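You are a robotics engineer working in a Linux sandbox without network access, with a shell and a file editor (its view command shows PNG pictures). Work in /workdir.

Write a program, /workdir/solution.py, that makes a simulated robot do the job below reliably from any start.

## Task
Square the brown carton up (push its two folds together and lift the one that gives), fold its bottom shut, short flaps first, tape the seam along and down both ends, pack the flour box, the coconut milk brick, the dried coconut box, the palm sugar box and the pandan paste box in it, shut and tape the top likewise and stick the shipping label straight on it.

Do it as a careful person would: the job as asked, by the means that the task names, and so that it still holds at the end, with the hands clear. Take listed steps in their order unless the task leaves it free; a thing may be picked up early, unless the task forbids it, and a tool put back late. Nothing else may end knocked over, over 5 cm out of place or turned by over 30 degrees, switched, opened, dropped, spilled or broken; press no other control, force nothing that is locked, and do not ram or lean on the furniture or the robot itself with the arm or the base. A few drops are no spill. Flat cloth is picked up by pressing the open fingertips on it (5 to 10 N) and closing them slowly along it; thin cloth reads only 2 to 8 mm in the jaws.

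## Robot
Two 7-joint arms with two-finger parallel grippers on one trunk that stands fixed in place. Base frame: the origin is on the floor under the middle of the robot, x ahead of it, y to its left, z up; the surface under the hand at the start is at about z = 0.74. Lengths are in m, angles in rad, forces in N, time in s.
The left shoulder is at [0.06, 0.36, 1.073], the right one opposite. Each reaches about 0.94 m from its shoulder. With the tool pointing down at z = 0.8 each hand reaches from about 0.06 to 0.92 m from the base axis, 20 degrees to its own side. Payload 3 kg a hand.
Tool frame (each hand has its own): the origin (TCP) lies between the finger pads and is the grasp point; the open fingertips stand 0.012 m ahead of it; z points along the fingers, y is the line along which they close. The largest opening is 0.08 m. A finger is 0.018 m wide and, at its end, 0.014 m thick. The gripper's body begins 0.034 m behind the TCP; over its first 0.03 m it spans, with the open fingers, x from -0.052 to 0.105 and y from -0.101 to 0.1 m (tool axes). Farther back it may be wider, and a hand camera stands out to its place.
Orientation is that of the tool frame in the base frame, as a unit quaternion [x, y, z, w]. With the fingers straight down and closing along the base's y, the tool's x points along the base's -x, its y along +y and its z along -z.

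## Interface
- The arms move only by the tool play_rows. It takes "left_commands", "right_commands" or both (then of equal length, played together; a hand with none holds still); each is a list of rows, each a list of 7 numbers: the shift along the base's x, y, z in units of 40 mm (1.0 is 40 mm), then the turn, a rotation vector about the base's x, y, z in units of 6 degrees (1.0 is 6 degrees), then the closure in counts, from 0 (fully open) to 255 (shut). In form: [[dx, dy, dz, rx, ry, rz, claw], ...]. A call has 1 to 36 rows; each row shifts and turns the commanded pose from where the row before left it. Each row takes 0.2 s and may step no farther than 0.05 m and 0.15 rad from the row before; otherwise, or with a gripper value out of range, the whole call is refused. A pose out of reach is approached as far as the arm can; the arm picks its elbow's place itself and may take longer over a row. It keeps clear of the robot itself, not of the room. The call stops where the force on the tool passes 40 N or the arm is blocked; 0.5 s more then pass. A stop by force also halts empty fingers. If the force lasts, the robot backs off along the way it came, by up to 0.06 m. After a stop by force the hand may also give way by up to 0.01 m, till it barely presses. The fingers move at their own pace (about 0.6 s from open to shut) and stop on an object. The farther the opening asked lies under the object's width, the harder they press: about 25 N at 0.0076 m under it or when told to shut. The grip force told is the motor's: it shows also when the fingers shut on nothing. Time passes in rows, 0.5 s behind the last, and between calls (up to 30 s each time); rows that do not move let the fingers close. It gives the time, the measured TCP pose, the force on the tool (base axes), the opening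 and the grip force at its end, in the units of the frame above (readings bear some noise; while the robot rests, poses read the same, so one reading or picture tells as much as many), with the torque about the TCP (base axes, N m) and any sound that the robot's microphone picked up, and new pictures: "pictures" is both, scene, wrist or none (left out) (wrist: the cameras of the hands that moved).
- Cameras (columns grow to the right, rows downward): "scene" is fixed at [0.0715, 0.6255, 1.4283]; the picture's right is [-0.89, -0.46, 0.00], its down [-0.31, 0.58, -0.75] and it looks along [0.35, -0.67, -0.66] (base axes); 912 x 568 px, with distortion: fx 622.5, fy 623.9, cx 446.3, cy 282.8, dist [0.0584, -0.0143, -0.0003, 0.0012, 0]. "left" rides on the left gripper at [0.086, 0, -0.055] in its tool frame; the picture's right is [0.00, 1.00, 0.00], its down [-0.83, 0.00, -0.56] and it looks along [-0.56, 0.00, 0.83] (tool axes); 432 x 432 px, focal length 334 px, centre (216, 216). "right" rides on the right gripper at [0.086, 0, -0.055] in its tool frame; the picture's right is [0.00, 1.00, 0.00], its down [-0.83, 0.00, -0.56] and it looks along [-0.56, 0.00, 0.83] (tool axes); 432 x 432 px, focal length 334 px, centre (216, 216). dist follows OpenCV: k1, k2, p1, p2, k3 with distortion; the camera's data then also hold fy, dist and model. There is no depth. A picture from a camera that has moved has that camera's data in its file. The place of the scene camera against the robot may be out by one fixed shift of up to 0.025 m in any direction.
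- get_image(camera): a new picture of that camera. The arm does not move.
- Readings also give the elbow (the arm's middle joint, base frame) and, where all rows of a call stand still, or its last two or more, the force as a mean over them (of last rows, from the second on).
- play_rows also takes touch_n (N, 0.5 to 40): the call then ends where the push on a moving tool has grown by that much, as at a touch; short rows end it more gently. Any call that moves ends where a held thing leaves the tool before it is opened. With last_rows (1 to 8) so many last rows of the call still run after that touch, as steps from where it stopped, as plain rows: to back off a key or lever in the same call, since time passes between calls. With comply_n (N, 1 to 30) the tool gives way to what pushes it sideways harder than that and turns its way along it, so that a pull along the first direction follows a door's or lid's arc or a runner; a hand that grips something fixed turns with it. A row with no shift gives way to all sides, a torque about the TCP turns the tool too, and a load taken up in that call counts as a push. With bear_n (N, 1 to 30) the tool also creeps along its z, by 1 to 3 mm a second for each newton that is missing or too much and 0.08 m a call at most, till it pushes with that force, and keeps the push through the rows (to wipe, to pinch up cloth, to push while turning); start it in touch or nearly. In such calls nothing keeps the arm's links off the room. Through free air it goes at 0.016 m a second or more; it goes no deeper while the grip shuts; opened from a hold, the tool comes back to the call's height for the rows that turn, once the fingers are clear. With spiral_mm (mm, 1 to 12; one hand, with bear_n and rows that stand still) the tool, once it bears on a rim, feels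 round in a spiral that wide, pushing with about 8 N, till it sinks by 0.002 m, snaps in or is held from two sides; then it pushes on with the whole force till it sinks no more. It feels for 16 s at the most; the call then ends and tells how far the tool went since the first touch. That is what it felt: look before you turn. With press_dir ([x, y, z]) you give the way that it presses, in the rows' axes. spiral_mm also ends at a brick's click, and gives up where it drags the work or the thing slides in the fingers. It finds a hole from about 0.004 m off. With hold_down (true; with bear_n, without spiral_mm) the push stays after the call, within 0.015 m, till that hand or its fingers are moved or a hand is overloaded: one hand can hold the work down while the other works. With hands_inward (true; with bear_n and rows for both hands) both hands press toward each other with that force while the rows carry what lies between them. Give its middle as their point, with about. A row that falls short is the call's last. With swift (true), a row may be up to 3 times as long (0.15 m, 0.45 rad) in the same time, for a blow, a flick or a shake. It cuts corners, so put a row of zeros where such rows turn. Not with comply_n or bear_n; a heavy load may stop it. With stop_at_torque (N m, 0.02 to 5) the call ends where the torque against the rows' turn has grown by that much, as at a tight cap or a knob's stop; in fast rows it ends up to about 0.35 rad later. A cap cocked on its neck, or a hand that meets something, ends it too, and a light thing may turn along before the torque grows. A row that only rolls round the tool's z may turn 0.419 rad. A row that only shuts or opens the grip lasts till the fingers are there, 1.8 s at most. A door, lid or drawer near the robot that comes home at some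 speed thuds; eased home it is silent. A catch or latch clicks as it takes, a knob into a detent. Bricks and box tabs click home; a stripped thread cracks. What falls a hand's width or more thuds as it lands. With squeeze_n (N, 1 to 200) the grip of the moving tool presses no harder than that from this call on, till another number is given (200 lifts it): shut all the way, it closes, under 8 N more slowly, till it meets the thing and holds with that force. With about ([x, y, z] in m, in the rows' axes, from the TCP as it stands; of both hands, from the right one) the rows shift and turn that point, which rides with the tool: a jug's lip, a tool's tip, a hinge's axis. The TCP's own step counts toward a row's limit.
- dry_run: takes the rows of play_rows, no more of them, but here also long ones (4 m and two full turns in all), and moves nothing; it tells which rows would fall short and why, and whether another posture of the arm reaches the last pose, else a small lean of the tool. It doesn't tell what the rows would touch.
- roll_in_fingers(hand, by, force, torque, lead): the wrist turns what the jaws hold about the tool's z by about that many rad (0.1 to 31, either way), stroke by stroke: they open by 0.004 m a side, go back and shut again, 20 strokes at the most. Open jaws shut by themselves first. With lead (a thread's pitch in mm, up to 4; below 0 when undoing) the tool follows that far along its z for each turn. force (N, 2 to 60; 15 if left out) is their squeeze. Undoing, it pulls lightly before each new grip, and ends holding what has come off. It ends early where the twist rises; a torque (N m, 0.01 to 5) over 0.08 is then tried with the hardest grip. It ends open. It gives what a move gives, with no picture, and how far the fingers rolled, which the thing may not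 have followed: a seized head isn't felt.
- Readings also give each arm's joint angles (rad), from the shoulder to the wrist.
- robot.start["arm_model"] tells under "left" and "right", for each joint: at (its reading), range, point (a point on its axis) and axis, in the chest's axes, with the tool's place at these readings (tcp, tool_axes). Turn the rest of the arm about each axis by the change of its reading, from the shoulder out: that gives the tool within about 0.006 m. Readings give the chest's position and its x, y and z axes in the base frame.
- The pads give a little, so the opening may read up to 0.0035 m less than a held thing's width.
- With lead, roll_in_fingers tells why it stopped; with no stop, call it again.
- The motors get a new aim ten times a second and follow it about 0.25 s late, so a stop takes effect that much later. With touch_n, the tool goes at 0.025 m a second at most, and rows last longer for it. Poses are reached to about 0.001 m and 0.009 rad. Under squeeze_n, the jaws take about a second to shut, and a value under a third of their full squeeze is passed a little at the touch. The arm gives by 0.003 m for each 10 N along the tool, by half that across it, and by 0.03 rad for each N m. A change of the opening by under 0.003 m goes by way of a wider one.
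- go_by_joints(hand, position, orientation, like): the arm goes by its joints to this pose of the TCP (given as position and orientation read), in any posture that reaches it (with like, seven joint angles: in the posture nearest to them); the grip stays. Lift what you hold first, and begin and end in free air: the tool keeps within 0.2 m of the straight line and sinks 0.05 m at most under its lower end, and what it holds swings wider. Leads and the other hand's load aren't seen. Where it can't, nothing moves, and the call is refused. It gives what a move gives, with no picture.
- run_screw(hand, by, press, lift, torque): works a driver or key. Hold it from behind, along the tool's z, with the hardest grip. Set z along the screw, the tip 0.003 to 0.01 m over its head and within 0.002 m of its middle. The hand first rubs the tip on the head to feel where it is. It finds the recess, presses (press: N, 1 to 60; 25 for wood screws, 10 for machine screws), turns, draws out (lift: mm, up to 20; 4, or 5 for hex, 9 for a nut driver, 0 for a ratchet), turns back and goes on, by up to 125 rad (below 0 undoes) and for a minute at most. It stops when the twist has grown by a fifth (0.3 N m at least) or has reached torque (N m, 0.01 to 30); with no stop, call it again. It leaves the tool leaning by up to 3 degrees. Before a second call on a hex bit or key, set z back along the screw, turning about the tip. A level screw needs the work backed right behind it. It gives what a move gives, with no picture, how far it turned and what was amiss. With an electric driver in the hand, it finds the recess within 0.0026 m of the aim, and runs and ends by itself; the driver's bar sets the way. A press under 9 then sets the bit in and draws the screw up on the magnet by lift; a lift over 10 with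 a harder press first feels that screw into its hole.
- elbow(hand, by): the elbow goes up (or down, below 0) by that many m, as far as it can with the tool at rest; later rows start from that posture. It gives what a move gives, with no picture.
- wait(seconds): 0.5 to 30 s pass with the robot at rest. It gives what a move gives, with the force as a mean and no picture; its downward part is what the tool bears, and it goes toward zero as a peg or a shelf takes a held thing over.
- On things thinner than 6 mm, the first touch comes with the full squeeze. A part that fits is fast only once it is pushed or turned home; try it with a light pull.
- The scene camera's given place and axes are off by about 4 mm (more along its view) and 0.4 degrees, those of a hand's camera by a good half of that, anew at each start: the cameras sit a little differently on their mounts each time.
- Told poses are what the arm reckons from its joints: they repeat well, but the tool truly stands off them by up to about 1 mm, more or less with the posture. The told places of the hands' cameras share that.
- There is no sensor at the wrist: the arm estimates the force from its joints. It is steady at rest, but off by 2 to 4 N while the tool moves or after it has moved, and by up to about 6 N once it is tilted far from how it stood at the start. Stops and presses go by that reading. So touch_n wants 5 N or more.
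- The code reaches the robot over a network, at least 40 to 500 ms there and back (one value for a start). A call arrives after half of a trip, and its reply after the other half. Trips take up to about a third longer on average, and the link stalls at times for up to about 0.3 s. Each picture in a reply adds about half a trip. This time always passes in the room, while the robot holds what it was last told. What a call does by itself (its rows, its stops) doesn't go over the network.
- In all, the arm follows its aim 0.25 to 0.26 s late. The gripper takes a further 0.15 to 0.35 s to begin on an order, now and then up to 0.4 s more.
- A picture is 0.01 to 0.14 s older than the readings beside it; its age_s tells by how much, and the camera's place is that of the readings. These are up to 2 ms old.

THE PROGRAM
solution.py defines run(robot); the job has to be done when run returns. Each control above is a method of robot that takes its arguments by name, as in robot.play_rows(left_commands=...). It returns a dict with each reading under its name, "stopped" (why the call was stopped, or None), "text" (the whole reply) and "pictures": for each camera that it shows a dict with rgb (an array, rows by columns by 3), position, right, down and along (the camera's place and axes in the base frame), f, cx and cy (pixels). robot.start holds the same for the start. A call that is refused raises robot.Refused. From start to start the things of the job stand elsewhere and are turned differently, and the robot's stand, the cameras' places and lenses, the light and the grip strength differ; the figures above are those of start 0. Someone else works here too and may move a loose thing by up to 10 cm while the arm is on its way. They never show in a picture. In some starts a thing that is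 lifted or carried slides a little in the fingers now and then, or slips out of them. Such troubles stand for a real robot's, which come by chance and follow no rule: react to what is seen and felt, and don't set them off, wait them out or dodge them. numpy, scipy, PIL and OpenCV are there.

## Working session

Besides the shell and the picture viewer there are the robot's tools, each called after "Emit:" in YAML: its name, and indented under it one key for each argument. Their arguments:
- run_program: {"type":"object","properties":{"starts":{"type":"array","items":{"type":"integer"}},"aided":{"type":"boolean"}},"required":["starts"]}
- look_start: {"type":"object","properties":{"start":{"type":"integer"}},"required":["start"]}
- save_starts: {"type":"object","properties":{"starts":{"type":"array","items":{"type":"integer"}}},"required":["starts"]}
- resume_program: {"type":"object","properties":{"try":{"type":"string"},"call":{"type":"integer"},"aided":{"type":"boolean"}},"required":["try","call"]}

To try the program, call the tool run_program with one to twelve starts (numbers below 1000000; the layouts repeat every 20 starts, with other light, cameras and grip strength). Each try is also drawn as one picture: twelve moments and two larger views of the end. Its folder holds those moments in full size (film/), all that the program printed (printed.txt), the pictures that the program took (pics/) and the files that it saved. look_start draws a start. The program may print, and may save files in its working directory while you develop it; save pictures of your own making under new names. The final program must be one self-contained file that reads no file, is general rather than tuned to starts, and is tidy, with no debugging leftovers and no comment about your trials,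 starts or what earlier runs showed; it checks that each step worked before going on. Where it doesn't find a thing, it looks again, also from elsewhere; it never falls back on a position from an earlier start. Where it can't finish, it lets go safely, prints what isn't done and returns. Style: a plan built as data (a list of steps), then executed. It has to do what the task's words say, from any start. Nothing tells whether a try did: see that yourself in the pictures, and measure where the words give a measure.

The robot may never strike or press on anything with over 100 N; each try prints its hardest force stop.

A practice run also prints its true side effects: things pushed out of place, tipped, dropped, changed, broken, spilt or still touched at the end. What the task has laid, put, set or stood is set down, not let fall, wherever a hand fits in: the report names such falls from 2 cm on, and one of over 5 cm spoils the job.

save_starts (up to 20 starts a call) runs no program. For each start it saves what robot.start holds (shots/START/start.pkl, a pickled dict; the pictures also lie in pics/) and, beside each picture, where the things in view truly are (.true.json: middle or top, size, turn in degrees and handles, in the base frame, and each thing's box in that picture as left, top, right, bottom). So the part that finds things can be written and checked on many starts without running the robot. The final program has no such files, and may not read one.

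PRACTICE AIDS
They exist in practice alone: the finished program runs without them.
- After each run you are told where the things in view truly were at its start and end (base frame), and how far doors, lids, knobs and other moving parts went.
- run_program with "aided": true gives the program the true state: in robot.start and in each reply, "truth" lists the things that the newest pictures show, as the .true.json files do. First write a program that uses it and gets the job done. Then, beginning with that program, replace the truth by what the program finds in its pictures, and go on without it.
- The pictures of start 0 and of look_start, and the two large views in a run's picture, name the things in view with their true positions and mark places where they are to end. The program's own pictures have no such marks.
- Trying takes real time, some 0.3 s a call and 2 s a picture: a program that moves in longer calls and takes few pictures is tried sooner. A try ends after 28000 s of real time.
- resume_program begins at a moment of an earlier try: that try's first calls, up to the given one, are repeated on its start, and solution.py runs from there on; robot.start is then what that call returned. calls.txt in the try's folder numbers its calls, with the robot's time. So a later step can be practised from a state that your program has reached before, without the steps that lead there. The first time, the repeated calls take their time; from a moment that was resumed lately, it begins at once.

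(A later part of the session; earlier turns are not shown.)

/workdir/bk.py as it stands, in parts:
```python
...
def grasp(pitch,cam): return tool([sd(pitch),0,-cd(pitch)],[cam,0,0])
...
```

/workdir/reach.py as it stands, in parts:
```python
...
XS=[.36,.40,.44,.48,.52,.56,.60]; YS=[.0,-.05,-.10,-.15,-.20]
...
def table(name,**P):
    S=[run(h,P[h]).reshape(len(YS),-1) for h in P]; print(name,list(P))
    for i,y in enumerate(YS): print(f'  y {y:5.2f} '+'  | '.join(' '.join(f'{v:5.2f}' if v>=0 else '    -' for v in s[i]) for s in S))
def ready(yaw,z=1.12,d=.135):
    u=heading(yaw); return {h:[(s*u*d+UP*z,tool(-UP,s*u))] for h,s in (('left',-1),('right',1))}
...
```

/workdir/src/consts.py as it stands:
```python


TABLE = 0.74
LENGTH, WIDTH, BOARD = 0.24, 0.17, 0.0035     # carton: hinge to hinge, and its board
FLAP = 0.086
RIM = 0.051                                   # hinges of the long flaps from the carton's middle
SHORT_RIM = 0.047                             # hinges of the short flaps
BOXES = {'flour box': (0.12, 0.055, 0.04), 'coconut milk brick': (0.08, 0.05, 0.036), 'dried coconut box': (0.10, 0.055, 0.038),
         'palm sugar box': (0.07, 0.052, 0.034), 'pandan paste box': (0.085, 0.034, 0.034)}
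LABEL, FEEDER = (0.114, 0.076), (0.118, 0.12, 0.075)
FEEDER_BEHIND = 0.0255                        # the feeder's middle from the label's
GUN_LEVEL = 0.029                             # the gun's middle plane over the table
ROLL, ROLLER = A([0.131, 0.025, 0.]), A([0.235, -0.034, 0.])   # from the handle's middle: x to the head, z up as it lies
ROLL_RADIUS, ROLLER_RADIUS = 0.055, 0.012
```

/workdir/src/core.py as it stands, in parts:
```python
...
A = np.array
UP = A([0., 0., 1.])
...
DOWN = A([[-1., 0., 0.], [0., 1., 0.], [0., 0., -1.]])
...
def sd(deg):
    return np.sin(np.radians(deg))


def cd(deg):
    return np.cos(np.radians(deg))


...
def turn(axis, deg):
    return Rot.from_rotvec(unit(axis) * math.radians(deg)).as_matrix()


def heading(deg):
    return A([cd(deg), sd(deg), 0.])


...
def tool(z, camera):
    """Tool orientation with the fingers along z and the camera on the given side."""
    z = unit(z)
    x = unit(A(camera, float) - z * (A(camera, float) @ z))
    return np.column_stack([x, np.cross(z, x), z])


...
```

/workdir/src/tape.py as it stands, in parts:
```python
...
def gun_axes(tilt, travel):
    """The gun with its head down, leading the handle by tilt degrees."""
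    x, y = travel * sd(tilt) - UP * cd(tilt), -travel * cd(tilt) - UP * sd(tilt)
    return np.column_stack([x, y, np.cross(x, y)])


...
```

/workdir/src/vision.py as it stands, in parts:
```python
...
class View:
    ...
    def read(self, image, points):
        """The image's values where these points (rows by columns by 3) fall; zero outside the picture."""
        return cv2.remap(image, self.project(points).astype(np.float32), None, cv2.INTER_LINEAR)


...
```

```bash
cd /workdir; timeout 550 python3 - <<E
__name__='x'
exec(open('/workdir/reach.py').read())
YS[:]=[0,-.05,-.1,-.15,-.2]; C=A([(x,y,0) for y in YS for x in XS])
def near(rim,az,lean):
    u=heading(-90); r=ready(-90); side=-1
    w=np.cross(UP,u)*side; ahead=turn(UP,az)@-w; R=tool(ahead*sd(lean)-UP*cd(lean),-ahead)
    pre=[(-A([.05,0,0])+UP*(rim+.14),DOWN),(-A([.05,0,0])+UP*(rim+.01),DOWN),(-A([.05,0,0])+UP*(rim+.12),DOWN)]
    return r['left']+pre+[(w*.13+u*side*.04+UP*(rim+.14),R),(w*.11+u*side*.04+UP*(rim+.08),R),(w*.055+u*side*.04+UP*(rim+.02),R)]
table('near .844 -70 25',left=near(.844,-70,25)); table('near .927 -70 25',left=near(.927,-70,25))
GRIP=A([.030,0,.002]); Rg=grasp(45,-1)
for top in (.9305,.847):
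  for yaw in (125,135):
    t=heading(yaw); e=.1355
    def pose(s,h,b):
        G=gun_axes(b,t); return UP*(top+h)+t*s+G@(GRIP-ROLLER),G@Rg
    P=[(A([.10,-.38,1.2]),tool(heading(17)-UP,[0,-1,0]))]+[pose(*q) for q in ((-e-.05,.05,20),(-e,-.06,20),(-e+.01,.01,20),(-.04,.01,20),(0,.01,5),(.06,.01,-15),(.11,.01,-35),(e,.01,-56),(e+.008,0,-60),(e,-.06,-60),(e,-.06,-34),(e+.04,-.06,-34))]
    w=np.cross(t,UP); RL=tool(-w*sd(25)-UP*cd(25),w+t*.5)
    L=ready(yaw-180)['left']+[(UP*(top+.12)+t*.06,tool(-UP,t)),(UP*(top+.01)+t*.06,tool(-UP,t)),(UP*(top+.12)+t*.1+w*.16,RL),(UP*(top+.01)-t*.02+w*.06,RL)]
    table(f'tape {top} {yaw}',left=L,right=P)
for yaw in (-55,-90):
    d=heading(yaw); w=np.cross(UP,d); hand=lambda th: tool(d*cd(th)-UP*sd(th),w)
    table(f'label {yaw}',left=[(A([0,.25,1.0]),turn(UP,-yaw*.7)@hand(60)),(w*.045+UP*1.0,hand(60)),(w*.045-d*.04+UP*.875,hand(60))])
E
```

```text
near .844 -70 25 ['left']
  y  0.00  0.05  0.10  0.17  0.25  0.34  0.44  0.54
  y -0.05  0.16  0.21  0.27  0.35  0.44  0.53  0.62
  y -0.10  0.27  0.32  0.39  0.46  0.54  0.62  0.72
  y -0.15  0.40  0.45  0.51  0.58  0.65  0.71  0.78
  y -0.20  0.54  0.57  0.61  0.65  0.70  0.76  0.83
near .927 -70 25 ['left']
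  y  0.00  0.09  0.15  0.22  0.30  0.39  0.49  0.60
  y -0.05  0.20  0.25  0.32  0.40  0.49  0.58  0.69
  y -0.10  0.31  0.37  0.43  0.51  0.59  0.69  0.79
  y -0.15  0.44  0.49  0.55  0.63  0.71  0.80  0.90
  y -0.20  0.58  0.63  0.69  0.76  0.84  0.92  0.97
tape 0.9305 125 ['left', 'right']
  y  0.00  0.37  0.45  0.54  0.64  0.75  0.87  0.98  |  0.26  0.34  0.44  0.47  0.38     -     -
  y -0.05  0.49  0.57  0.66  0.76  0.85  0.95  0.88  |  0.23  0.33  0.42  0.42  0.35     -     -
  y -0.10  0.62  0.70  0.78  0.86  0.95  0.92  0.76  |  0.16  0.26  0.36  0.37  0.31     -     -
  y -0.15  0.77  0.83  0.90  0.98  0.92  0.78  0.36  |  0.10  0.20  0.30  0.32  0.26     -     -
  y -0.20  0.90  0.96  1.00  0.90  0.78  0.54     -  |  0.06  0.13  0.21  0.27     -     -     -
tape 0.9305 135 ['left', 'right']
  y  0.00  0.37  0.45  0.54  0.64  0.74  0.84  0.95  |  0.26  0.34  0.44  0.38  0.30     -     -
  y -0.05  0.49  0.57  0.66  0.75  0.84  0.94  0.97  |  0.27  0.36  0.38  0.33  0.27     -     -
  y -0.10  0.63  0.70  0.78  0.86  0.95  1.00  0.86  |  0.20  0.28  0.33  0.29     -     -     -
  y -0.15  0.73  0.84  0.90  0.98  1.00  0.88  0.73  |  0.10  0.17  0.25  0.24     -     -     -
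  y -0.20  0.82  0.93  1.04  0.97  0.87  0.74     -  |  0.01  0.08  0.12  0.18     -     -     -
tape 0.847 125 ['left', 'right']
  y  0.00  0.34  0.42  0.52  0.62  0.73  0.85  0.85  |  0.26  0.34  0.44  0.49  0.41     -     -
  y -0.05  0.46  0.55  0.64  0.74  0.85  0.88  0.76  |  0.21  0.31  0.41  0.43  0.37     -     -
  y -0.10  0.60  0.68  0.77  0.86  0.88  0.78  0.64  |  0.11  0.22  0.33  0.37  0.33     -     -
  y -0.15  0.76  0.83  0.90  0.87  0.78  0.66  0.43  |  0.02  0.14  0.24  0.31     -     -     -
  y -0.20  0.88  0.90  0.83  0.76  0.66  0.48     -  |     -  0.04  0.14  0.25     -     -     -
tape 0.847 135 ['left', 'right']
  y  0.00  0.34  0.42  0.51  0.62  0.72  0.84  0.91  |  0.26  0.34  0.44  0.38  0.32     -  0.09
  y -0.05  0.47  0.55  0.64  0.73  0.84  0.93  0.83  |  0.24  0.33  0.38  0.33  0.27     -  0.04
  y -0.10  0.56  0.68  0.77  0.86  0.94  0.84  0.73  |  0.14  0.21  0.30  0.27     -     -  0.02
  y -0.15  0.64  0.75  0.86  0.92  0.84  0.74  0.61  |  0.00  0.09  0.19  0.22     -     -  0.01
  y -0.20  0.72  0.83  0.88  0.82  0.73  0.62  0.35  |     -     -  0.09  0.16     -     -  0.01
label -55 ['left']
  y  0.00     -     -  0.04  0.16  0.27  0.39  0.52
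  y -0.05     -  0.00  0.11  0.21  0.32  0.43  0.56
  y -0.10     -  0.08  0.18  0.28  0.39  0.50  0.62
  y -0.15  0.09  0.18  0.27  0.37  0.47  0.58  0.70
  y -0.20  0.21  0.29  0.38  0.48  0.58  0.68  0.78
label -90 ['left']
  y  0.00     -     -  0.05  0.16  0.10  0.24  0.41
  y -0.05     -     -  0.09  0.12  0.22  0.37  0.55
  y -0.10     -  0.06  0.16  0.26  0.37  0.49  0.62
  y -0.15  0.07  0.15  0.24  0.34  0.44  0.56  0.68
  y -0.20  0.18  0.26  0.35  0.44  0.54  0.65  0.76
```

```bash
cd /workdir
ls -t exp | head -12; for f in 045 047 048; do d=$(ls -d runs/${f}_*); echo "=== $d"; awk '/^def run/,0' $d/solution.py | cut -c1-260; done; cut -c1-200 runs/048*/log.txt | head -40
```

```text
l1.py
v1.py
t10.py
p2.py
p1.py
t9.py
t8.py
t7.py
t6.py
t5.py
t4.py
d2.py
=== runs/045_start4
def run(robot):
    b = Arms(robot)
    c = A([0.544, -0.124, 0.876]); u = heading(-54); t = -u; w = np.cross(UP, u)
    top = c + UP * (RIM + BOARD)
    hp = A([0.562, -0.511, 0.769]); G = turn(UP, 12.3); pg = A([0.030, 0, 0.002]); Rg = tool([sd(45), 0, -cd(45)], [-1, 0, 0])
    b.go('right', hp + G @ pg + UP * 0.3, G @ Rg); joints(b, 'right')
    b.go('right', hp + G @ pg + UP * 0.03, step=0.03, pictures='both')
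    note(T(b, 'red tape gun'))
    b.by('right', -UP * 0.04, step=0.003, touch_n=7); show(b, 'down')
    b.grip('right', claw(0.05)); b.go('right', b.p['right'] - b.R['right'][:, 2] * 0.03 + UP * 0.05, step=0.02); b.by('right', UP * 0.2, pictures='both')
    note(T(b, 'red tape gun'))
    b.go('right', *view_pose(top - t * 0.26 + UP * 0.15, top - t * 0.11, -w), 0, pictures='wrist'); joints(b, 'right')
    b.path(left=[(A([0.5, 0.1, 1.12]), turn(UP, 70) @ DOWN)], right=[(A([0.6, -0.35, 1.12]), turn(UP, -50) @ DOWN)])
    c, R = true_carton(b); u = unit(R[:, 0] * [1, 1, 0])
    quarter_turn(b, c, u, 0, 0.136, A([0.53, -0.15, 0]), heading(-90))
    c, R = true_carton(b); u = unit(R[:, 0] * [1, 1, 0])
    quarter_turn(b, c, u, -1, 0.0885, A([0.53, -0.15, 0]), heading(-90))
    c, R = true_carton(b); u = unit(R[:, 0] * [1, 1, 0])
    quarter_turn(b, c, u, -1, 0.0545, A([0.53, -0.15, 0]), heading(-90))
    c, R = true_carton(b)
=== runs/047_start4
def run(robot):
    b = Arms(robot)
    c, R = true_carton(b); u = -unit(R[:, 0] * [1, 1, 0]) * np.sign(R[1, 0])
    b.path(left=[(b.p['left'] + UP * 0.15, None), (A([0.5, 0.2, 1.05]), DOWN, 0)], right=[(b.p['right'] + UP * 0.15, None), (A([0.55, -0.45, 1.05]), DOWN, 0)])
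    P = {'flour box': (0.575, 0.117, 46, 'left', -1, 0.747, 0.012), 'coconut milk brick': (0.492, 0.274, -14, 'left', 1, 0.747, 0), 'dried coconut box': (0.75, 0.028, -112, 'left', 0, 0.7435, 0),
         'palm sugar box': (0.741, -0.165, 2, 'right', 1, 0.783, 0), 'pandan paste box': (0.663, 0.21, -151, 'left', 0, 0.7815, 0)}
    for name, (x, y, yaw, h, side, floor, off) in P.items():
        size = BOXES[name]; NAME[0] = name
        R = turn(UP, wrap(yaw, 180)) @ DOWN
        at = A([x, y, TABLE + size[2] - GRIP_DEPTH]) - R[:, 0] * off
        b.go(h, A([*at[:2], 1.0]), R, 0)
        b.go(h, at + UP * 0.1, pictures='wrist')
        b.go(h, at, step=0.02); b.grip(h, 255, squeeze_n=8); show(b, 'grip', [h]); note(b.last[h + '_finger_force'])
        if b.go(h, A([*at[:2], 1.0]), step=0.03): break
        stow(b, h, c, u, size, side, floor)
        b.go(h, A([0.55, 0.2 if h == 'left' else -0.45, 1.05]), DOWN)
    c, R = true_carton(b); u = -unit(R[:, 0] * [1, 1, 0]) * np.sign(R[1, 0])
    tuck_short_flaps(b, c + UP * RIM, u, 18)
    close_long_flaps(b, c + UP * RIM, u)
=== runs/048_start4
def run(robot):
    b = Arms(robot)
    c, R = true_carton(b); u = -unit(R[:, 0] * [1, 1, 0]) * np.sign(R[1, 0])
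    b.path(left=[(b.p['left'] + UP * 0.05, None)], right=[(b.p['right'] + UP * 0.05, None)], squeeze_n=200)
    quarter_turn(b, c, u, 0, 0.0535, A([0.54, -0.125, 0]), heading(-55), UP * 0.025)
    c, R = true_carton(b); u = -unit(R[:, 0] * [1, 1, 0]) * np.sign(R[1, 0]); t = -u
    top = c + UP * (RIM + BOARD)
    hp = A([0.566, -0.521, 0.769]); G = turn(UP, 14); pg = GUN_GRIP
    b.path(right=[(b.p['right'] + UP * 0.2, None), (A([0.6, -0.45, 1.1]), turn(UP, 70) @ DOWN, 0), (hp + G @ pg + UP * 0.1, G @ gun_grasp(38))], left=[(top + t * 0.2 + UP * 0.2, None, 0)], pictures='both')
    note(T(b, 'red tape gun'))
    b.go('right', hp + G @ pg, step=0.02); b.grip('right', 255, squeeze_n=200); show(b, 'gun')
    if b.by('right', UP * 0.36, step=0.03): return
    tape_seam(b, top, t, A([0.030, 0, 0.002]), gun_grasp(45))
    b.go('right', hp + G @ pg + UP * 0.3, G @ gun_grasp(45))
    b.go('right', hp + G @ pg + UP * 0.03, G @ gun_grasp(42), step=0.03)
    b.by('right', -UP * 0.04, step=0.003, touch_n=7); show(b, 'down')
    b.grip('right', claw(0.05)); b.go('right', b.p['right'] - b.R['right'][:, 2] * 0.03 + UP * 0.05, step=0.02); b.by('right', UP * 0.2, pictures='both')
    note(T(b, 'red tape gun')); true_carton(b, False)
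    b.go('left', *view_pose(A([0.74, 0.15, 1.05]), A([0.79, 0.185, 0.815])), pictures='both'); note(T(b, 'shipping label'))
    b.go('left', *view_pose(A([0.62, 0.07, 0.92]), A([0.76, 0.165, 0.80]), heading(121)), pictures='wrist')cut: 'runs/048*/log.txt': No such file or directory
```

```bash
cd /workdir; ls; ls src exp; wc -l src/*; cat mk.sh; cat src/PARTS
```

```text
__pycache__
bk.py
exp
geo.py
kin.py
lg
lgs
mk.sh
mont.py
pics
pm.py
reach.py
runs
shots
solution.py
src
start0
tools.py
vt.py
vt1.py
vt2.py
vt3.py
exp:
a1.py
a2.py
a3.py
a4.py
a5.py
a6.py
b1.py
b2.py
c1.py
c2.py
c3.py
c4.py
c5.py
c6.py
d1.py
d2.py
e1.py
e2.py
e3.py
g1.py
g2.py
g3.py
g4.py
g5.py
l1.py
p1.py
p2.py
t1.py
t10.py
t2.py
t3.py
t4.py
t5.py
t6.py
t7.py
t8.py
t9.py
v1.py

src:
PARTS
consts.py
core.py
core_old.py
dev.py
devlib.py
fold.py
pack.py
square.py
tape.py
vision.py
    1 src/PARTS
   14 src/consts.py
  189 src/core.py
  167 src/core_old.py
   49 src/dev.py
  118 src/devlib.py
   55 src/fold.py
   39 src/pack.py
  105 src/square.py
   61 src/tape.py
  218 src/vision.py
 1016 total
#!/bin/bash
cd /workdir; cat src/core.py src/dev.py $(cat src/PARTS) "$@" > solution.py
src/square.py
```

```bash
cd /workdir; cat src/core.py src/dev.py src/consts.py
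```

```text
import math

import cv2
import numpy as np
from scipy.spatial.transform import Rotation as Rot

A = np.array
UP = A([0., 0., 1.])
HANDS = ('left', 'right')
DOWN = A([[-1., 0., 0.], [0., 1., 0.], [0., 0., -1.]])
TIP = 0.012                                   # fingertips ahead of the TCP
CAM_AT = A([0.086, 0., -0.055])               # hand camera in the tool frame
CAM_AXES = np.column_stack([[0, 1, 0], [-0.828, 0, -0.5607], [-0.5607, 0, 0.828]])


class Trouble(Exception):
    """A step did not work out."""


class Slipped(Trouble):
    """A held thing left the fingers."""


def sd(deg):
    return np.sin(np.radians(deg))


def cd(deg):
    return np.cos(np.radians(deg))


def unit(v):
    v = A(v, float)
    return v / np.linalg.norm(v)


def turn(axis, deg):
    return Rot.from_rotvec(unit(axis) * math.radians(deg)).as_matrix()


def heading(deg):
    return A([cd(deg), sd(deg), 0.])


def bearing(v):
    return math.degrees(math.atan2(v[1], v[0]))


def wrap(deg, period=360.):
    return (deg + period / 2) % period - period / 2


def angle_between(R0, R1):
    return math.degrees(Rot.from_matrix(R1 @ R0.T).magnitude())


def tool(z, camera):
    """Tool orientation with the fingers along z and the camera on the given side."""
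    z = unit(z)
    x = unit(A(camera, float) - z * (A(camera, float) @ z))
    return np.column_stack([x, np.cross(z, x), z])


def view_pose(eye, target, right=(0, 1, 0)):
    """Tool pose that puts the hand's camera at eye, looking at target."""
    along = unit(A(target) - A(eye))
    r = unit(A(right, float) - along * (A(right, float) @ along))
    R = Rot.from_matrix(np.column_stack([r, np.cross(along, r), along]) @ CAM_AXES.T).as_matrix()
    return A(eye) - R @ CAM_AT, R


def claw(opening):
    return int(round(np.clip(255 * (1 - opening / 0.08), 0, 255)))


class Arms:
    """Moves to absolute poses on top of play_rows; keeps the commanded pose of each hand."""

    def __init__(self, robot):
        self.robot = robot
        self.last = robot.start
        self.sounds = ''
        self.p, self.R, self.c = {}, {}, {}
        for h in HANDS:
            self.sync(h)
            self.c[h] = 255 if self.last[h + '_finger_force'] > 3 else claw(self.width(h))

    def call(self, control, **arguments):
        watchdog()
        reply = getattr(self.robot, control)(**arguments)
        self.last = {**self.last, **reply}
        self.sounds += ' '.join(line for line in reply['text'].split('\n') if line.startswith('heard'))
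        return reply

    def pos(self, h):
        return A(self.last[h + '_position'], float)

    def rot(self, h):
        return Rot.from_quat(self.last[h + '_orientation']).as_matrix()

    def force(self, h):
        return A(self.last[h + '_ft_force'], float)

    def width(self, h):
        return self.last[h + '_gripper_width']

    def joints(self, h):
        return A(self.last[h + '_joint angles'], float)

    def sync(self, h):
        self.p[h], self.R[h] = self.pos(h), self.rot(h)

    def _interpolate(self, paths, step, spin):
        """Poses and closures row by row; a waypoint is (position, orientation[, closure]), None for no change."""
        now = {h: (self.p[h], self.R[h], self.c[h]) for h in paths}
        rows = []
        for k in range(max(map(len, paths.values()))):
            legs, n = {}, 1
            for h, path in paths.items():
                p0, R0, c0 = now[h]
                w = path[min(k, len(path) - 1)]
                p = p0 if w[0] is None else A(w[0], float)
                R = R0 if w[1] is None else w[1]
                c = w[2] if len(w) > 2 else c0
                rv = Rot.from_matrix(R @ R0.T).as_rotvec()
                n = max(n, math.ceil(np.linalg.norm(p - p0) / step - 1e-6), math.ceil(np.linalg.norm(rv) / spin - 1e-6))
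                legs[h], now[h] = (p0, p - p0, R0, rv, c), (p, R, c)
            for i in range(1, n + 1):
                rows.append({h: (p0 + d * i / n, Rot.from_rotvec(rv * i / n).as_matrix() @ R0, c)
                             for h, (p0, d, R0, rv, c) in legs.items()})
        return rows

    def _commands(self, rows):
        out = {}
        for h in rows[0]:
            p0, R0, out[h + '_commands'] = self.p[h], self.R[h], []
            for row in rows:
                p, R, c = row[h]
                rv = Rot.from_matrix(R @ R0.T).as_rotvec()
                out[h + '_commands'].append([*map(float, (p - p0) / 0.04), *map(float, np.degrees(rv) / 6), int(c)])
                p0, R0 = p, R
        return out

    def path(self, left=None, right=None, step=0.04, spin=0.12, hold=0, pictures=None, roughly=False, **options):
        """Follows the waypoints. True if a touch that was asked for ended the move; any other stop is trouble."""
        paths = {h: v for h, v in (('left', left), ('right', right)) if v is not None}
        rows = self._interpolate(paths, step, spin)
        rows += rows[-1:] * hold
        for first in range(0, len(rows), 36):
            chunk = rows[first:first + 36]
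            final = first + 36 >= len(rows)
            extra = {'pictures': pictures} if pictures and final else {}
            reply = self.call('play_rows', **self._commands(chunk), **extra, **options)
            why = reply['stopped']
            for h in paths:
                self.p[h], self.R[h], self.c[h] = chunk[-1][h]
            if why:
                note('STOPPED', why)
                touched, slipped = 'as was asked' in why, 'left the tool' in why
                for h in paths if touched or slipped else HANDS:
                    self.sync(h)
                if touched:
                    return True
                raise (Slipped if slipped else Trouble)(why)
            for h in paths:
                if f'{h} hand out of reach' in reply['text']:
                    note('SHORT', [l[:160] for l in reply['text'].split('\n') if 'short' in l])
                    missed = np.linalg.norm(self.pos(h) - self.p[h]) > 0.009 or angle_between(self.rot(h), self.R[h]) > 1.6
                    self.sync(h)
                    if missed and roughly:
                        return False
                    if missed:
                        raise Trouble(f'the {h} hand cannot get there')
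        return False

    def go(self, h, p=None, R=None, c=None, **kw):
        return self.path(**{h: [(p, R) if c is None else (p, R, c)]}, **kw)

    def by(self, h, d, **kw):
        return self.go(h, self.p[h] + A(d), **kw)

    def grip(self, h, c, **kw):
        return self.go(h, None, None, c, **kw)

    def wait(self, seconds):
        self.call('wait', seconds=seconds)

    def picture(self, camera):
        return self.call('get_image', camera=camera)['pictures'][camera]
_log = open('log.txt', 'w')
def note(*a):
    print(*a, file=_log); _log.flush()
f3 = lambda v, n=0: " ".join(f"{x:.{n}f}" for x in v)
def show(b, tag='', hands=HANDS):
    o = f"[{tag}] t={b.last.get('clock')}"
    for h in hands:
        e = np.degrees(Rot.from_matrix(b.rot(h) @ b.R[h].T).magnitude())
        o += f" | {h[0].upper()} {f3(b.pos(h)*1000)} e {f3((b.pos(h)-b.p[h])*1000)} {e:.1f}d F {f3(b.force(h),0)} w {b.width(h)*1000:.1f}"
    note(o)
def joints(b, h): note('    q', h, f3(b.last[h+'_joint angles'], 2), 'elbow', f3(b.last[h+'_elbow'], 2))
def T(b, name):
    l = [t for t in b.last.get('truth', []) if t['name'] == name]
    return l[0] if l else None
def true_carton(b, pic=True, tag=''):
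    """centre and axes [el, ew, eh] from the truth"""
    if pic: b.picture('scene')
    side = {'front': (0, 0.0868), 'back': (0, -0.0868), 'left': (-0.1218, 0), 'right': (0.1218, 0)}
    X, Y, o = [], [], ''
    for t in sorted(b.last.get('truth', []), key=lambda t: t['name'][::-1]):
        w = t['name'].split()
        if w[:2] != ['brown', 'carton'] or w[-1] == 'inside': continue
        if len(w) == 2: X.append([*side['front'], 0]); Y.append(t['centre']); continue
        if w[2] not in side: note('??', t); continue
        if w[3] == 'wall': X.append([*side[w[2]], 0]); Y.append(t['centre'])
        else:
            X.append([*side[w[2]], (0.051 if w[2] in ('front', 'back') else 0.047) * (1 if w[3] == 'top' else -1)]); Y.append(t['pivot'])
        o += f" {w[2][0]}{w[3][0].upper()}={t['now']:.0f}"
    X, Y = A(X), A(Y)
    if len(X) < 3: note('   carton?', o); return None
    R = Rot.align_vectors(Y - Y.mean(0), X - X.mean(0))[0].as_matrix(); c = Y.mean(0) - R @ X.mean(0)
    note(f"   {tag} C {f3(c*1000)} yaw {bearing(R[:,0]):.1f} eh {f3(R[:,2],2)} res {np.abs(X@R.T+c-Y).max()*1000:.0f}{o}")
    return c, R
import re
def dry(b, left=None, right=None):
    """one row per waypoint"""
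    paths = {h: v for h, v in (('left', left), ('right', right)) if v is not None}
    n = max(len(v) for v in paths.values())
    rows = [{h: (A(v[min(k, len(v)-1)][0]), v[min(k, len(v)-1)][1], b.c[h]) for h, v in paths.items()} for k in range(n)]
    return b.robot.dry_run(**b._commands(rows))
import time, pickle, os
_t0 = time.time(); _calls = [0]; LIMIT = [400, 1500]
def watchdog():
    _calls[0] += 1
    if _calls[0] > LIMIT[0] or time.time() - _t0 > LIMIT[1]:
        note('WATCHDOG', _calls, time.time() - _t0); os._exit(3)
def keep(b, tag, cams):
    for h in cams:
        pickle.dump(dict(b.last['pictures'][h], truth=b.last.get('truth')), open(f'{tag}_{h}.pkl', 'wb'))


TABLE = 0.74
LENGTH, WIDTH, BOARD = 0.24, 0.17, 0.0035     # carton: hinge to hinge, and its board
FLAP = 0.086
RIM = 0.051                                   # hinges of the long flaps from the carton's middle
SHORT_RIM = 0.047                             # hinges of the short flaps
BOXES = {'flour box': (0.12, 0.055, 0.04), 'coconut milk brick': (0.08, 0.05, 0.036), 'dried coconut box': (0.10, 0.055, 0.038),
         'palm sugar box': (0.07, 0.052, 0.034), 'pandan paste box': (0.085, 0.034, 0.034)}
LABEL, FEEDER = (0.114, 0.076), (0.118, 0.12, 0.075)
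FEEDER_BEHIND = 0.0255                        # the feeder's middle from the label's
GUN_LEVEL = 0.029                             # the gun's middle plane over the table
ROLL, ROLLER = A([0.131, 0.025, 0.]), A([0.235, -0.034, 0.])   # from the handle's middle: x to the head, z up as it lies
ROLL_RADIUS, ROLLER_RADIUS = 0.055, 0.012
```

```bash
cd /workdir; cat src/vision.py
```

```text
def blur(image, sigma):
    return cv2.GaussianBlur(image, (0, 0), sigma)


def ramp(x, zero, one):
    return np.clip((x - zero) / (one - zero), 0, 1)


class View:
    """A hand camera's picture as maps of edge direction and of colour, taken relative to the table's brown."""

    def __init__(self, picture):
        self.f, self.centre = picture['f'], A([picture['cx'], picture['cy']]) - 0.5
        rgb = np.asarray(picture['rgb'], np.float32) + 4
        self.clear = np.ones(rgb.shape[:2], np.float32)
        self.clear[295:, :112] = self.clear[295:, 320:] = 0          # the open fingers
        log = np.log(blur(rgb, 1.0))
        light, red, yellow = log.mean(2), log[..., 0] - log[..., 1], log[..., 1] - log[..., 2]
        cos = sin = energy = 0
        for channel in (light, blur(1.5 * red, 0.8), blur(1.5 * yellow, 0.8)):
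            dx, dy = (cv2.Sobel(channel, -1, *order, scale=0.125) for order in ((1, 0), (0, 1)))
            cos, sin, energy = cos + dx * dx - dy * dy, sin + 2 * dx * dy, energy + dx * dx + dy * dy
        self.edges = np.dstack([cos, sin]) * (0.5 / (blur(energy, 3) + 0.012 ** 2))[..., None]
        self.edges -= blur(self.edges, 5)
        self.eye, self.axes = CAM_AT, CAM_AXES.T
        offset = self.axes @ self.finger_offset()
        self.axes = A([picture[k] for k in ('right', 'down', 'along')], float)
        self.eye = A(picture['position']) - offset @ self.axes
        self.edges *= self.clear[..., None]
        brown = (red > 0.1) & (red < 0.6) & (yellow > 0.15) & (yellow < 0.6) & (light > 3.4)
        if brown.sum() < 500:
            brown[:] = True
        grain, tint = light - blur(light, 2.5), red + yellow - blur(red + yellow, 2.5)
        printed = ramp(blur(np.abs(grain), 3), 0.02, 0.05)
        blue_print = ramp(blur(grain * tint, 4) / (blur(grain * grain, 4) + 0.001), 0.03, 0.15)
        light, red, yellow = (blur(m - np.median(m[brown]), 1.0) for m in (light, red, yellow))
        grey = ramp(red, -0.12, -0.2) * ramp(yellow, -0.16, -0.26)
        wood = ramp(np.hypot(red, yellow), 0.2, 0.1)
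        scarlet = ramp(red, 0.08, 0.25) * ramp(yellow, 0.15, 0.02)
        self.colours = {
            'flour box': ramp(yellow, 0.2, 0.4) * ramp(red, 0.1, 0.02),
            'coconut milk brick': ramp(np.hypot(red - 0.03, yellow + 0.03), 0.25, 0.15) * printed * ramp(blur(light, 3), -0.3, 0),
            'dried coconut box': grey * ramp(blur(light, 2), -0.5, -0.2) * (0.4 * printed + 0.6 * blue_print),
            'palm sugar box': ramp(blur(scarlet, 2), 0.1, 0.5) * printed,
            'pandan paste box': ramp(blur(ramp(red, -0.35, -0.5) * ramp(yellow, -0.25, -0.12), 2), 0.1, 0.5) * printed,
            'label': grey * ramp(light, -0.1, 0.25), 'feeder': grey * ramp(light, -0.1, -0.4),
            'red': scarlet * (1 - printed), 'orange': ramp(red, 0.05, 0.15) * ramp(yellow, 0.1, 0.25), 'brown': 1 - grey, 'wood': wood}

    def finger_offset(self):
        """How far the open finger pads seem displaced, which shows how the camera sits on its mount."""
        pads, offset = Shape(0.001), np.zeros(3)
        for y in (-0.0502, 0.0502):
            corners = [[0.0082, y * 0.84, 0.0108], [0.0082, y, 0.0108], [0.0082, y, -0.0033], [-0.0111, y, -0.0033], [-0.0111, y * 0.84, -0.0033]]
            for p, q in zip(corners, corners[1:]):
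                pads.line(p, q)
        for step, n in ((0.001, 8), (0.0003, 4), (0.0001, 3)):
            shifts = offset + np.stack(np.meshgrid(*[np.arange(-n, n + 1) * step] * 3), -1).reshape(-1, 3)
            offset = shifts[likeness([self], pads, np.zeros(4), shifts, [0], step / 0.0005).argmax()]
        return offset

    def project(self, points):
        local = (points - self.eye) @ self.axes.T
        return self.centre + self.f * local[..., :2] / np.maximum(local[..., 2:], 0.01)

    def read(self, image, points):
        """The image's values where these points (rows by columns by 3) fall; zero outside the picture."""
        return cv2.remap(image, self.project(points).astype(np.float32), None, cv2.INTER_LINEAR)


class Shape:
    """What a thing looks like in its own frame: edges, panels that may hide them, and patches of colour."""

    def __init__(self, spacing):
        self.spacing, self.points, self.directions, self.panels, self.patches = spacing, [], [], [], []

    def line(self, p, q):
        p, q = A(p, float), A(q, float)
        n = max(1, round(np.linalg.norm(q - p) / self.spacing))
        self.points += [p + (q - p) * (i + 0.5) / n for i in range(n)]
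        self.directions += [unit(q - p)] * n

    def outline(self, corners):
        for p, q in zip(corners, [*corners[1:], corners[0]]):
            self.line(p, q)

    def panel(self, corner, e1, e2, sides='0123'):
        self.panels.append((corner, e1, e2))
        corners = [corner, corner + e1, corner + e1 + e2, corner + e2]
        for k in map(int, sides):
            self.line(corners[k], corners[(k + 1) % 4])

    def block(self, centre, size):
        x, y, z = np.diag(size)
        low = A(centre) - A(size) / 2
        self.panel(low + z, x, y)
        for corner, along in ((low, x), (low + x, y), (low + x + y, -x), (low + y, -y)):
            self.panel(corner, along, z, '01')

    def patch(self, colour, points, weight):
        self.patches.append((colour, A(points, float), weight))

    def in_sight(self, eye):
        rays = A(self.points) - eye
        seen = np.ones(len(rays), bool)
        for corner, e1, e2 in self.panels:
            back = np.linalg.inv(np.column_stack([e1, e2, unit(np.cross(e1, e2))]))
            start, step = back @ (eye - corner), rays @ back.T
            k = -start[2] / np.where(np.abs(step[:, 2]) < 1e-9, 1e-9, step[:, 2])
            hit = start[:2] + k[:, None] * step[:, :2]
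            seen &= ~((k > 0) & ((1 - k) * np.linalg.norm(rays, axis=1) > 0.005) & (np.abs(hit - 0.5) < 0.5).all(1))
        return seen


def ring(centre, radius, n=16):
    return [A(centre) + radius * heading(360 * k / n) for k in range(n)]


def rectangle(centre, length, width):
    return [A(centre) + A([x * length, y * width, 0]) / 2 for x, y in ((-1, -1), (1, -1), (1, 1), (-1, 1))]


def spread(centre, length, width, rim=False):
    """Points over a level rectangle, or along its rim."""
    xs, ys = (np.linspace(-1, 1, max(2, round(side / 0.012) + 1)) for side in (length, width))
    return [A(centre) + A([x * length, y * width, 0]) / 2 for x in xs for y in ys if not rim or max(abs(x), abs(y)) == 1]


def likeness(views, shape, place, shifts, yaws, soften):
    """How well the shape matches the views at place (x, y, z, yaw), for each further yaw and shift."""
    scores = np.zeros((len(yaws), len(shifts)))
    for view in views:
        edges = blur(view.edges, soften) * soften if soften > 1 else view.edges
        colours = [blur(view.colours[colour] * view.clear, soften) for colour, _, _ in shape.patches]
        for row, yaw in zip(scores, yaws):
            R, at = turn(UP, place[3] + yaw), A(place[:3]) + shifts[:, None]
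            seen = shape.in_sight((view.eye - place[:3]) @ R)
            points = A(shape.points)[seen] @ R.T
            run = view.project(points + place[:3] + A(shape.directions)[seen] @ R.T * 0.001) - view.project(points + place[:3])
            twice = 2 * np.arctan2(run[:, 1], run[:, 0])
            weights = -np.column_stack([np.cos(twice), np.sin(twice)]) / len(points)
            row += view.read(edges, at + points).reshape(len(shifts), -1) @ weights.ravel()
            for image, (_, spots, weight) in zip(colours, shape.patches):
                row += weight * view.read(image, at + spots @ R.T).mean(1)
    return scores / len(views)


def fit(views, shape, place, reach, swing, step=0.005, starts=3):
    """The best place within reach (m) and swing (degrees) of the given one, and its score."""
    arm = np.linalg.norm(A(shape.points)[:, :2], axis=1).max()

    def search(place, reach, swing, step):
        offsets = np.arange(-round(reach / step), round(reach / step) + 1) * step
        shifts = A([(x, y, 0) for x in offsets for y in offsets])
        yaws = np.linspace(-swing, swing, 2 * round(math.radians(swing) * arm / step / 1.5) + 1)
        scores = likeness(views, shape, place, shifts, yaws, max(step / 0.002, 0.5))
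        return [(scores[k, i], A(place) + [*shifts[i], yaws[k]]) for i, k in enumerate(scores.argmax(0))]

    rough, results = search(A(place, float), reach, swing, step), []
    while rough and len(results) < starts:
        first = place = max(rough, key=lambda r: r[0])[1]
        rough = [r for r in rough if np.linalg.norm(r[1][:2] - first[:2]) > 1.5 * step]
        for fine in (step / 2.5, step / 6, 0.0004):
            score, place = max(search(place, 3 * fine, min(swing, math.degrees(4.5 * fine / arm)), fine), key=lambda r: r[0])
        results.append((score, place))
    return max(results, key=lambda r: r[0])[::-1]


def box_shape(name):
    length, width, height = BOXES[name]
    shape = Shape(0.004)
    shape.block(UP * height / 2, BOXES[name])
    shape.patch(name, spread(UP * height, length - 0.008, width - 0.008), 0.6)
    shape.patch(name, spread(UP * height / 2, length + 0.03, width + 0.03, rim=True), -0.4)
    return shape


def label_shape():
    """x runs from the label's free end into its feeder."""
    shape, top = Shape(0.004), UP * FEEDER[2]
    shape.outline(rectangle(top, *LABEL))
    shape.patch('label', spread(top, LABEL[0] - 0.01, LABEL[1] - 0.01), 0.4)
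    shape.patch('feeder', [top + A([x, y, 0]) for x in (-0.01, 0.015, 0.04, 0.068) for y in (-0.048, 0.048)] + [top + A([0.068, 0, 0])], 0.6)
    return shape


def gun_shape():
    shape, handle, roll = Shape(0.005), A([0.0025, 0, GUN_LEVEL + 0.008]), ROLL + UP * 0.056
    shape.outline(rectangle(handle, 0.125, 0.022))
    shape.outline(ring(roll, ROLL_RADIUS, 60))
    shape.outline(ring(roll, 0.037, 44))
    shape.outline(ring(ROLLER + UP * 0.056, ROLLER_RADIUS, 14))
    shape.patch('red', spread(handle, 0.11, 0.008) + ring(roll, 0.025), 0.6)
    shape.patch('orange', ring(roll, 0.046), 0.4)
    return shape


def carton_shape(roll=90, shear=90, flaps=((0, 0), (0, 0))):
    """x runs along its length. roll: 90 top up, -90 bottom up, 0 on its side with the top toward +y.
    flaps: how far the (short, long) flaps of the bottom and of the top are folded; None leaves them out."""
    shape, R = Shape(0.006), turn([1, 0, 0], roll)
    base, side, high = A([LENGTH, 0, 0]), WIDTH * A([cd(shear), 0, sd(shear)]), A([0, 1., 0])
    lowest = -1 if roll > 0 else 1
    stand = (RIM + (BOARD if flaps[roll < 0][1] > 45 else FLAP)) if roll else BOARD / 2 + WIDTH / 2 * (shear == 90)
    origin = -base / 2 - side / 2 * (shear == 90)
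    for corner, run, long in ((origin, base, 1), (origin + base, side, 0), (origin + base + side, -base, 1), (origin + side, -side, 0)):
        along = unit(run)
        inward, rim = np.cross(along, high), (SHORT_RIM, RIM)[long]
        corner = corner - inward * BOARD / 2
        panels = [(corner - high * RIM, run, high * 2 * RIM, '13')]
        for end, angles in zip((-1, 1), flaps):
            if angles[long] is not None and (long or angles[1] is None or angles[1] < 80):
                out = high * end * cd(angles[long]) + inward * sd(angles[long])
                panels.append((corner + high * end * rim + along * 0.002, run - along * 0.004, out * FLAP, '123' if angles[long] < 20 else '0123'))
        for p, e1, e2, sides in panels:
            shape.panel(R @ p + UP * stand, R @ e1, R @ e2, sides)
    return shape
```

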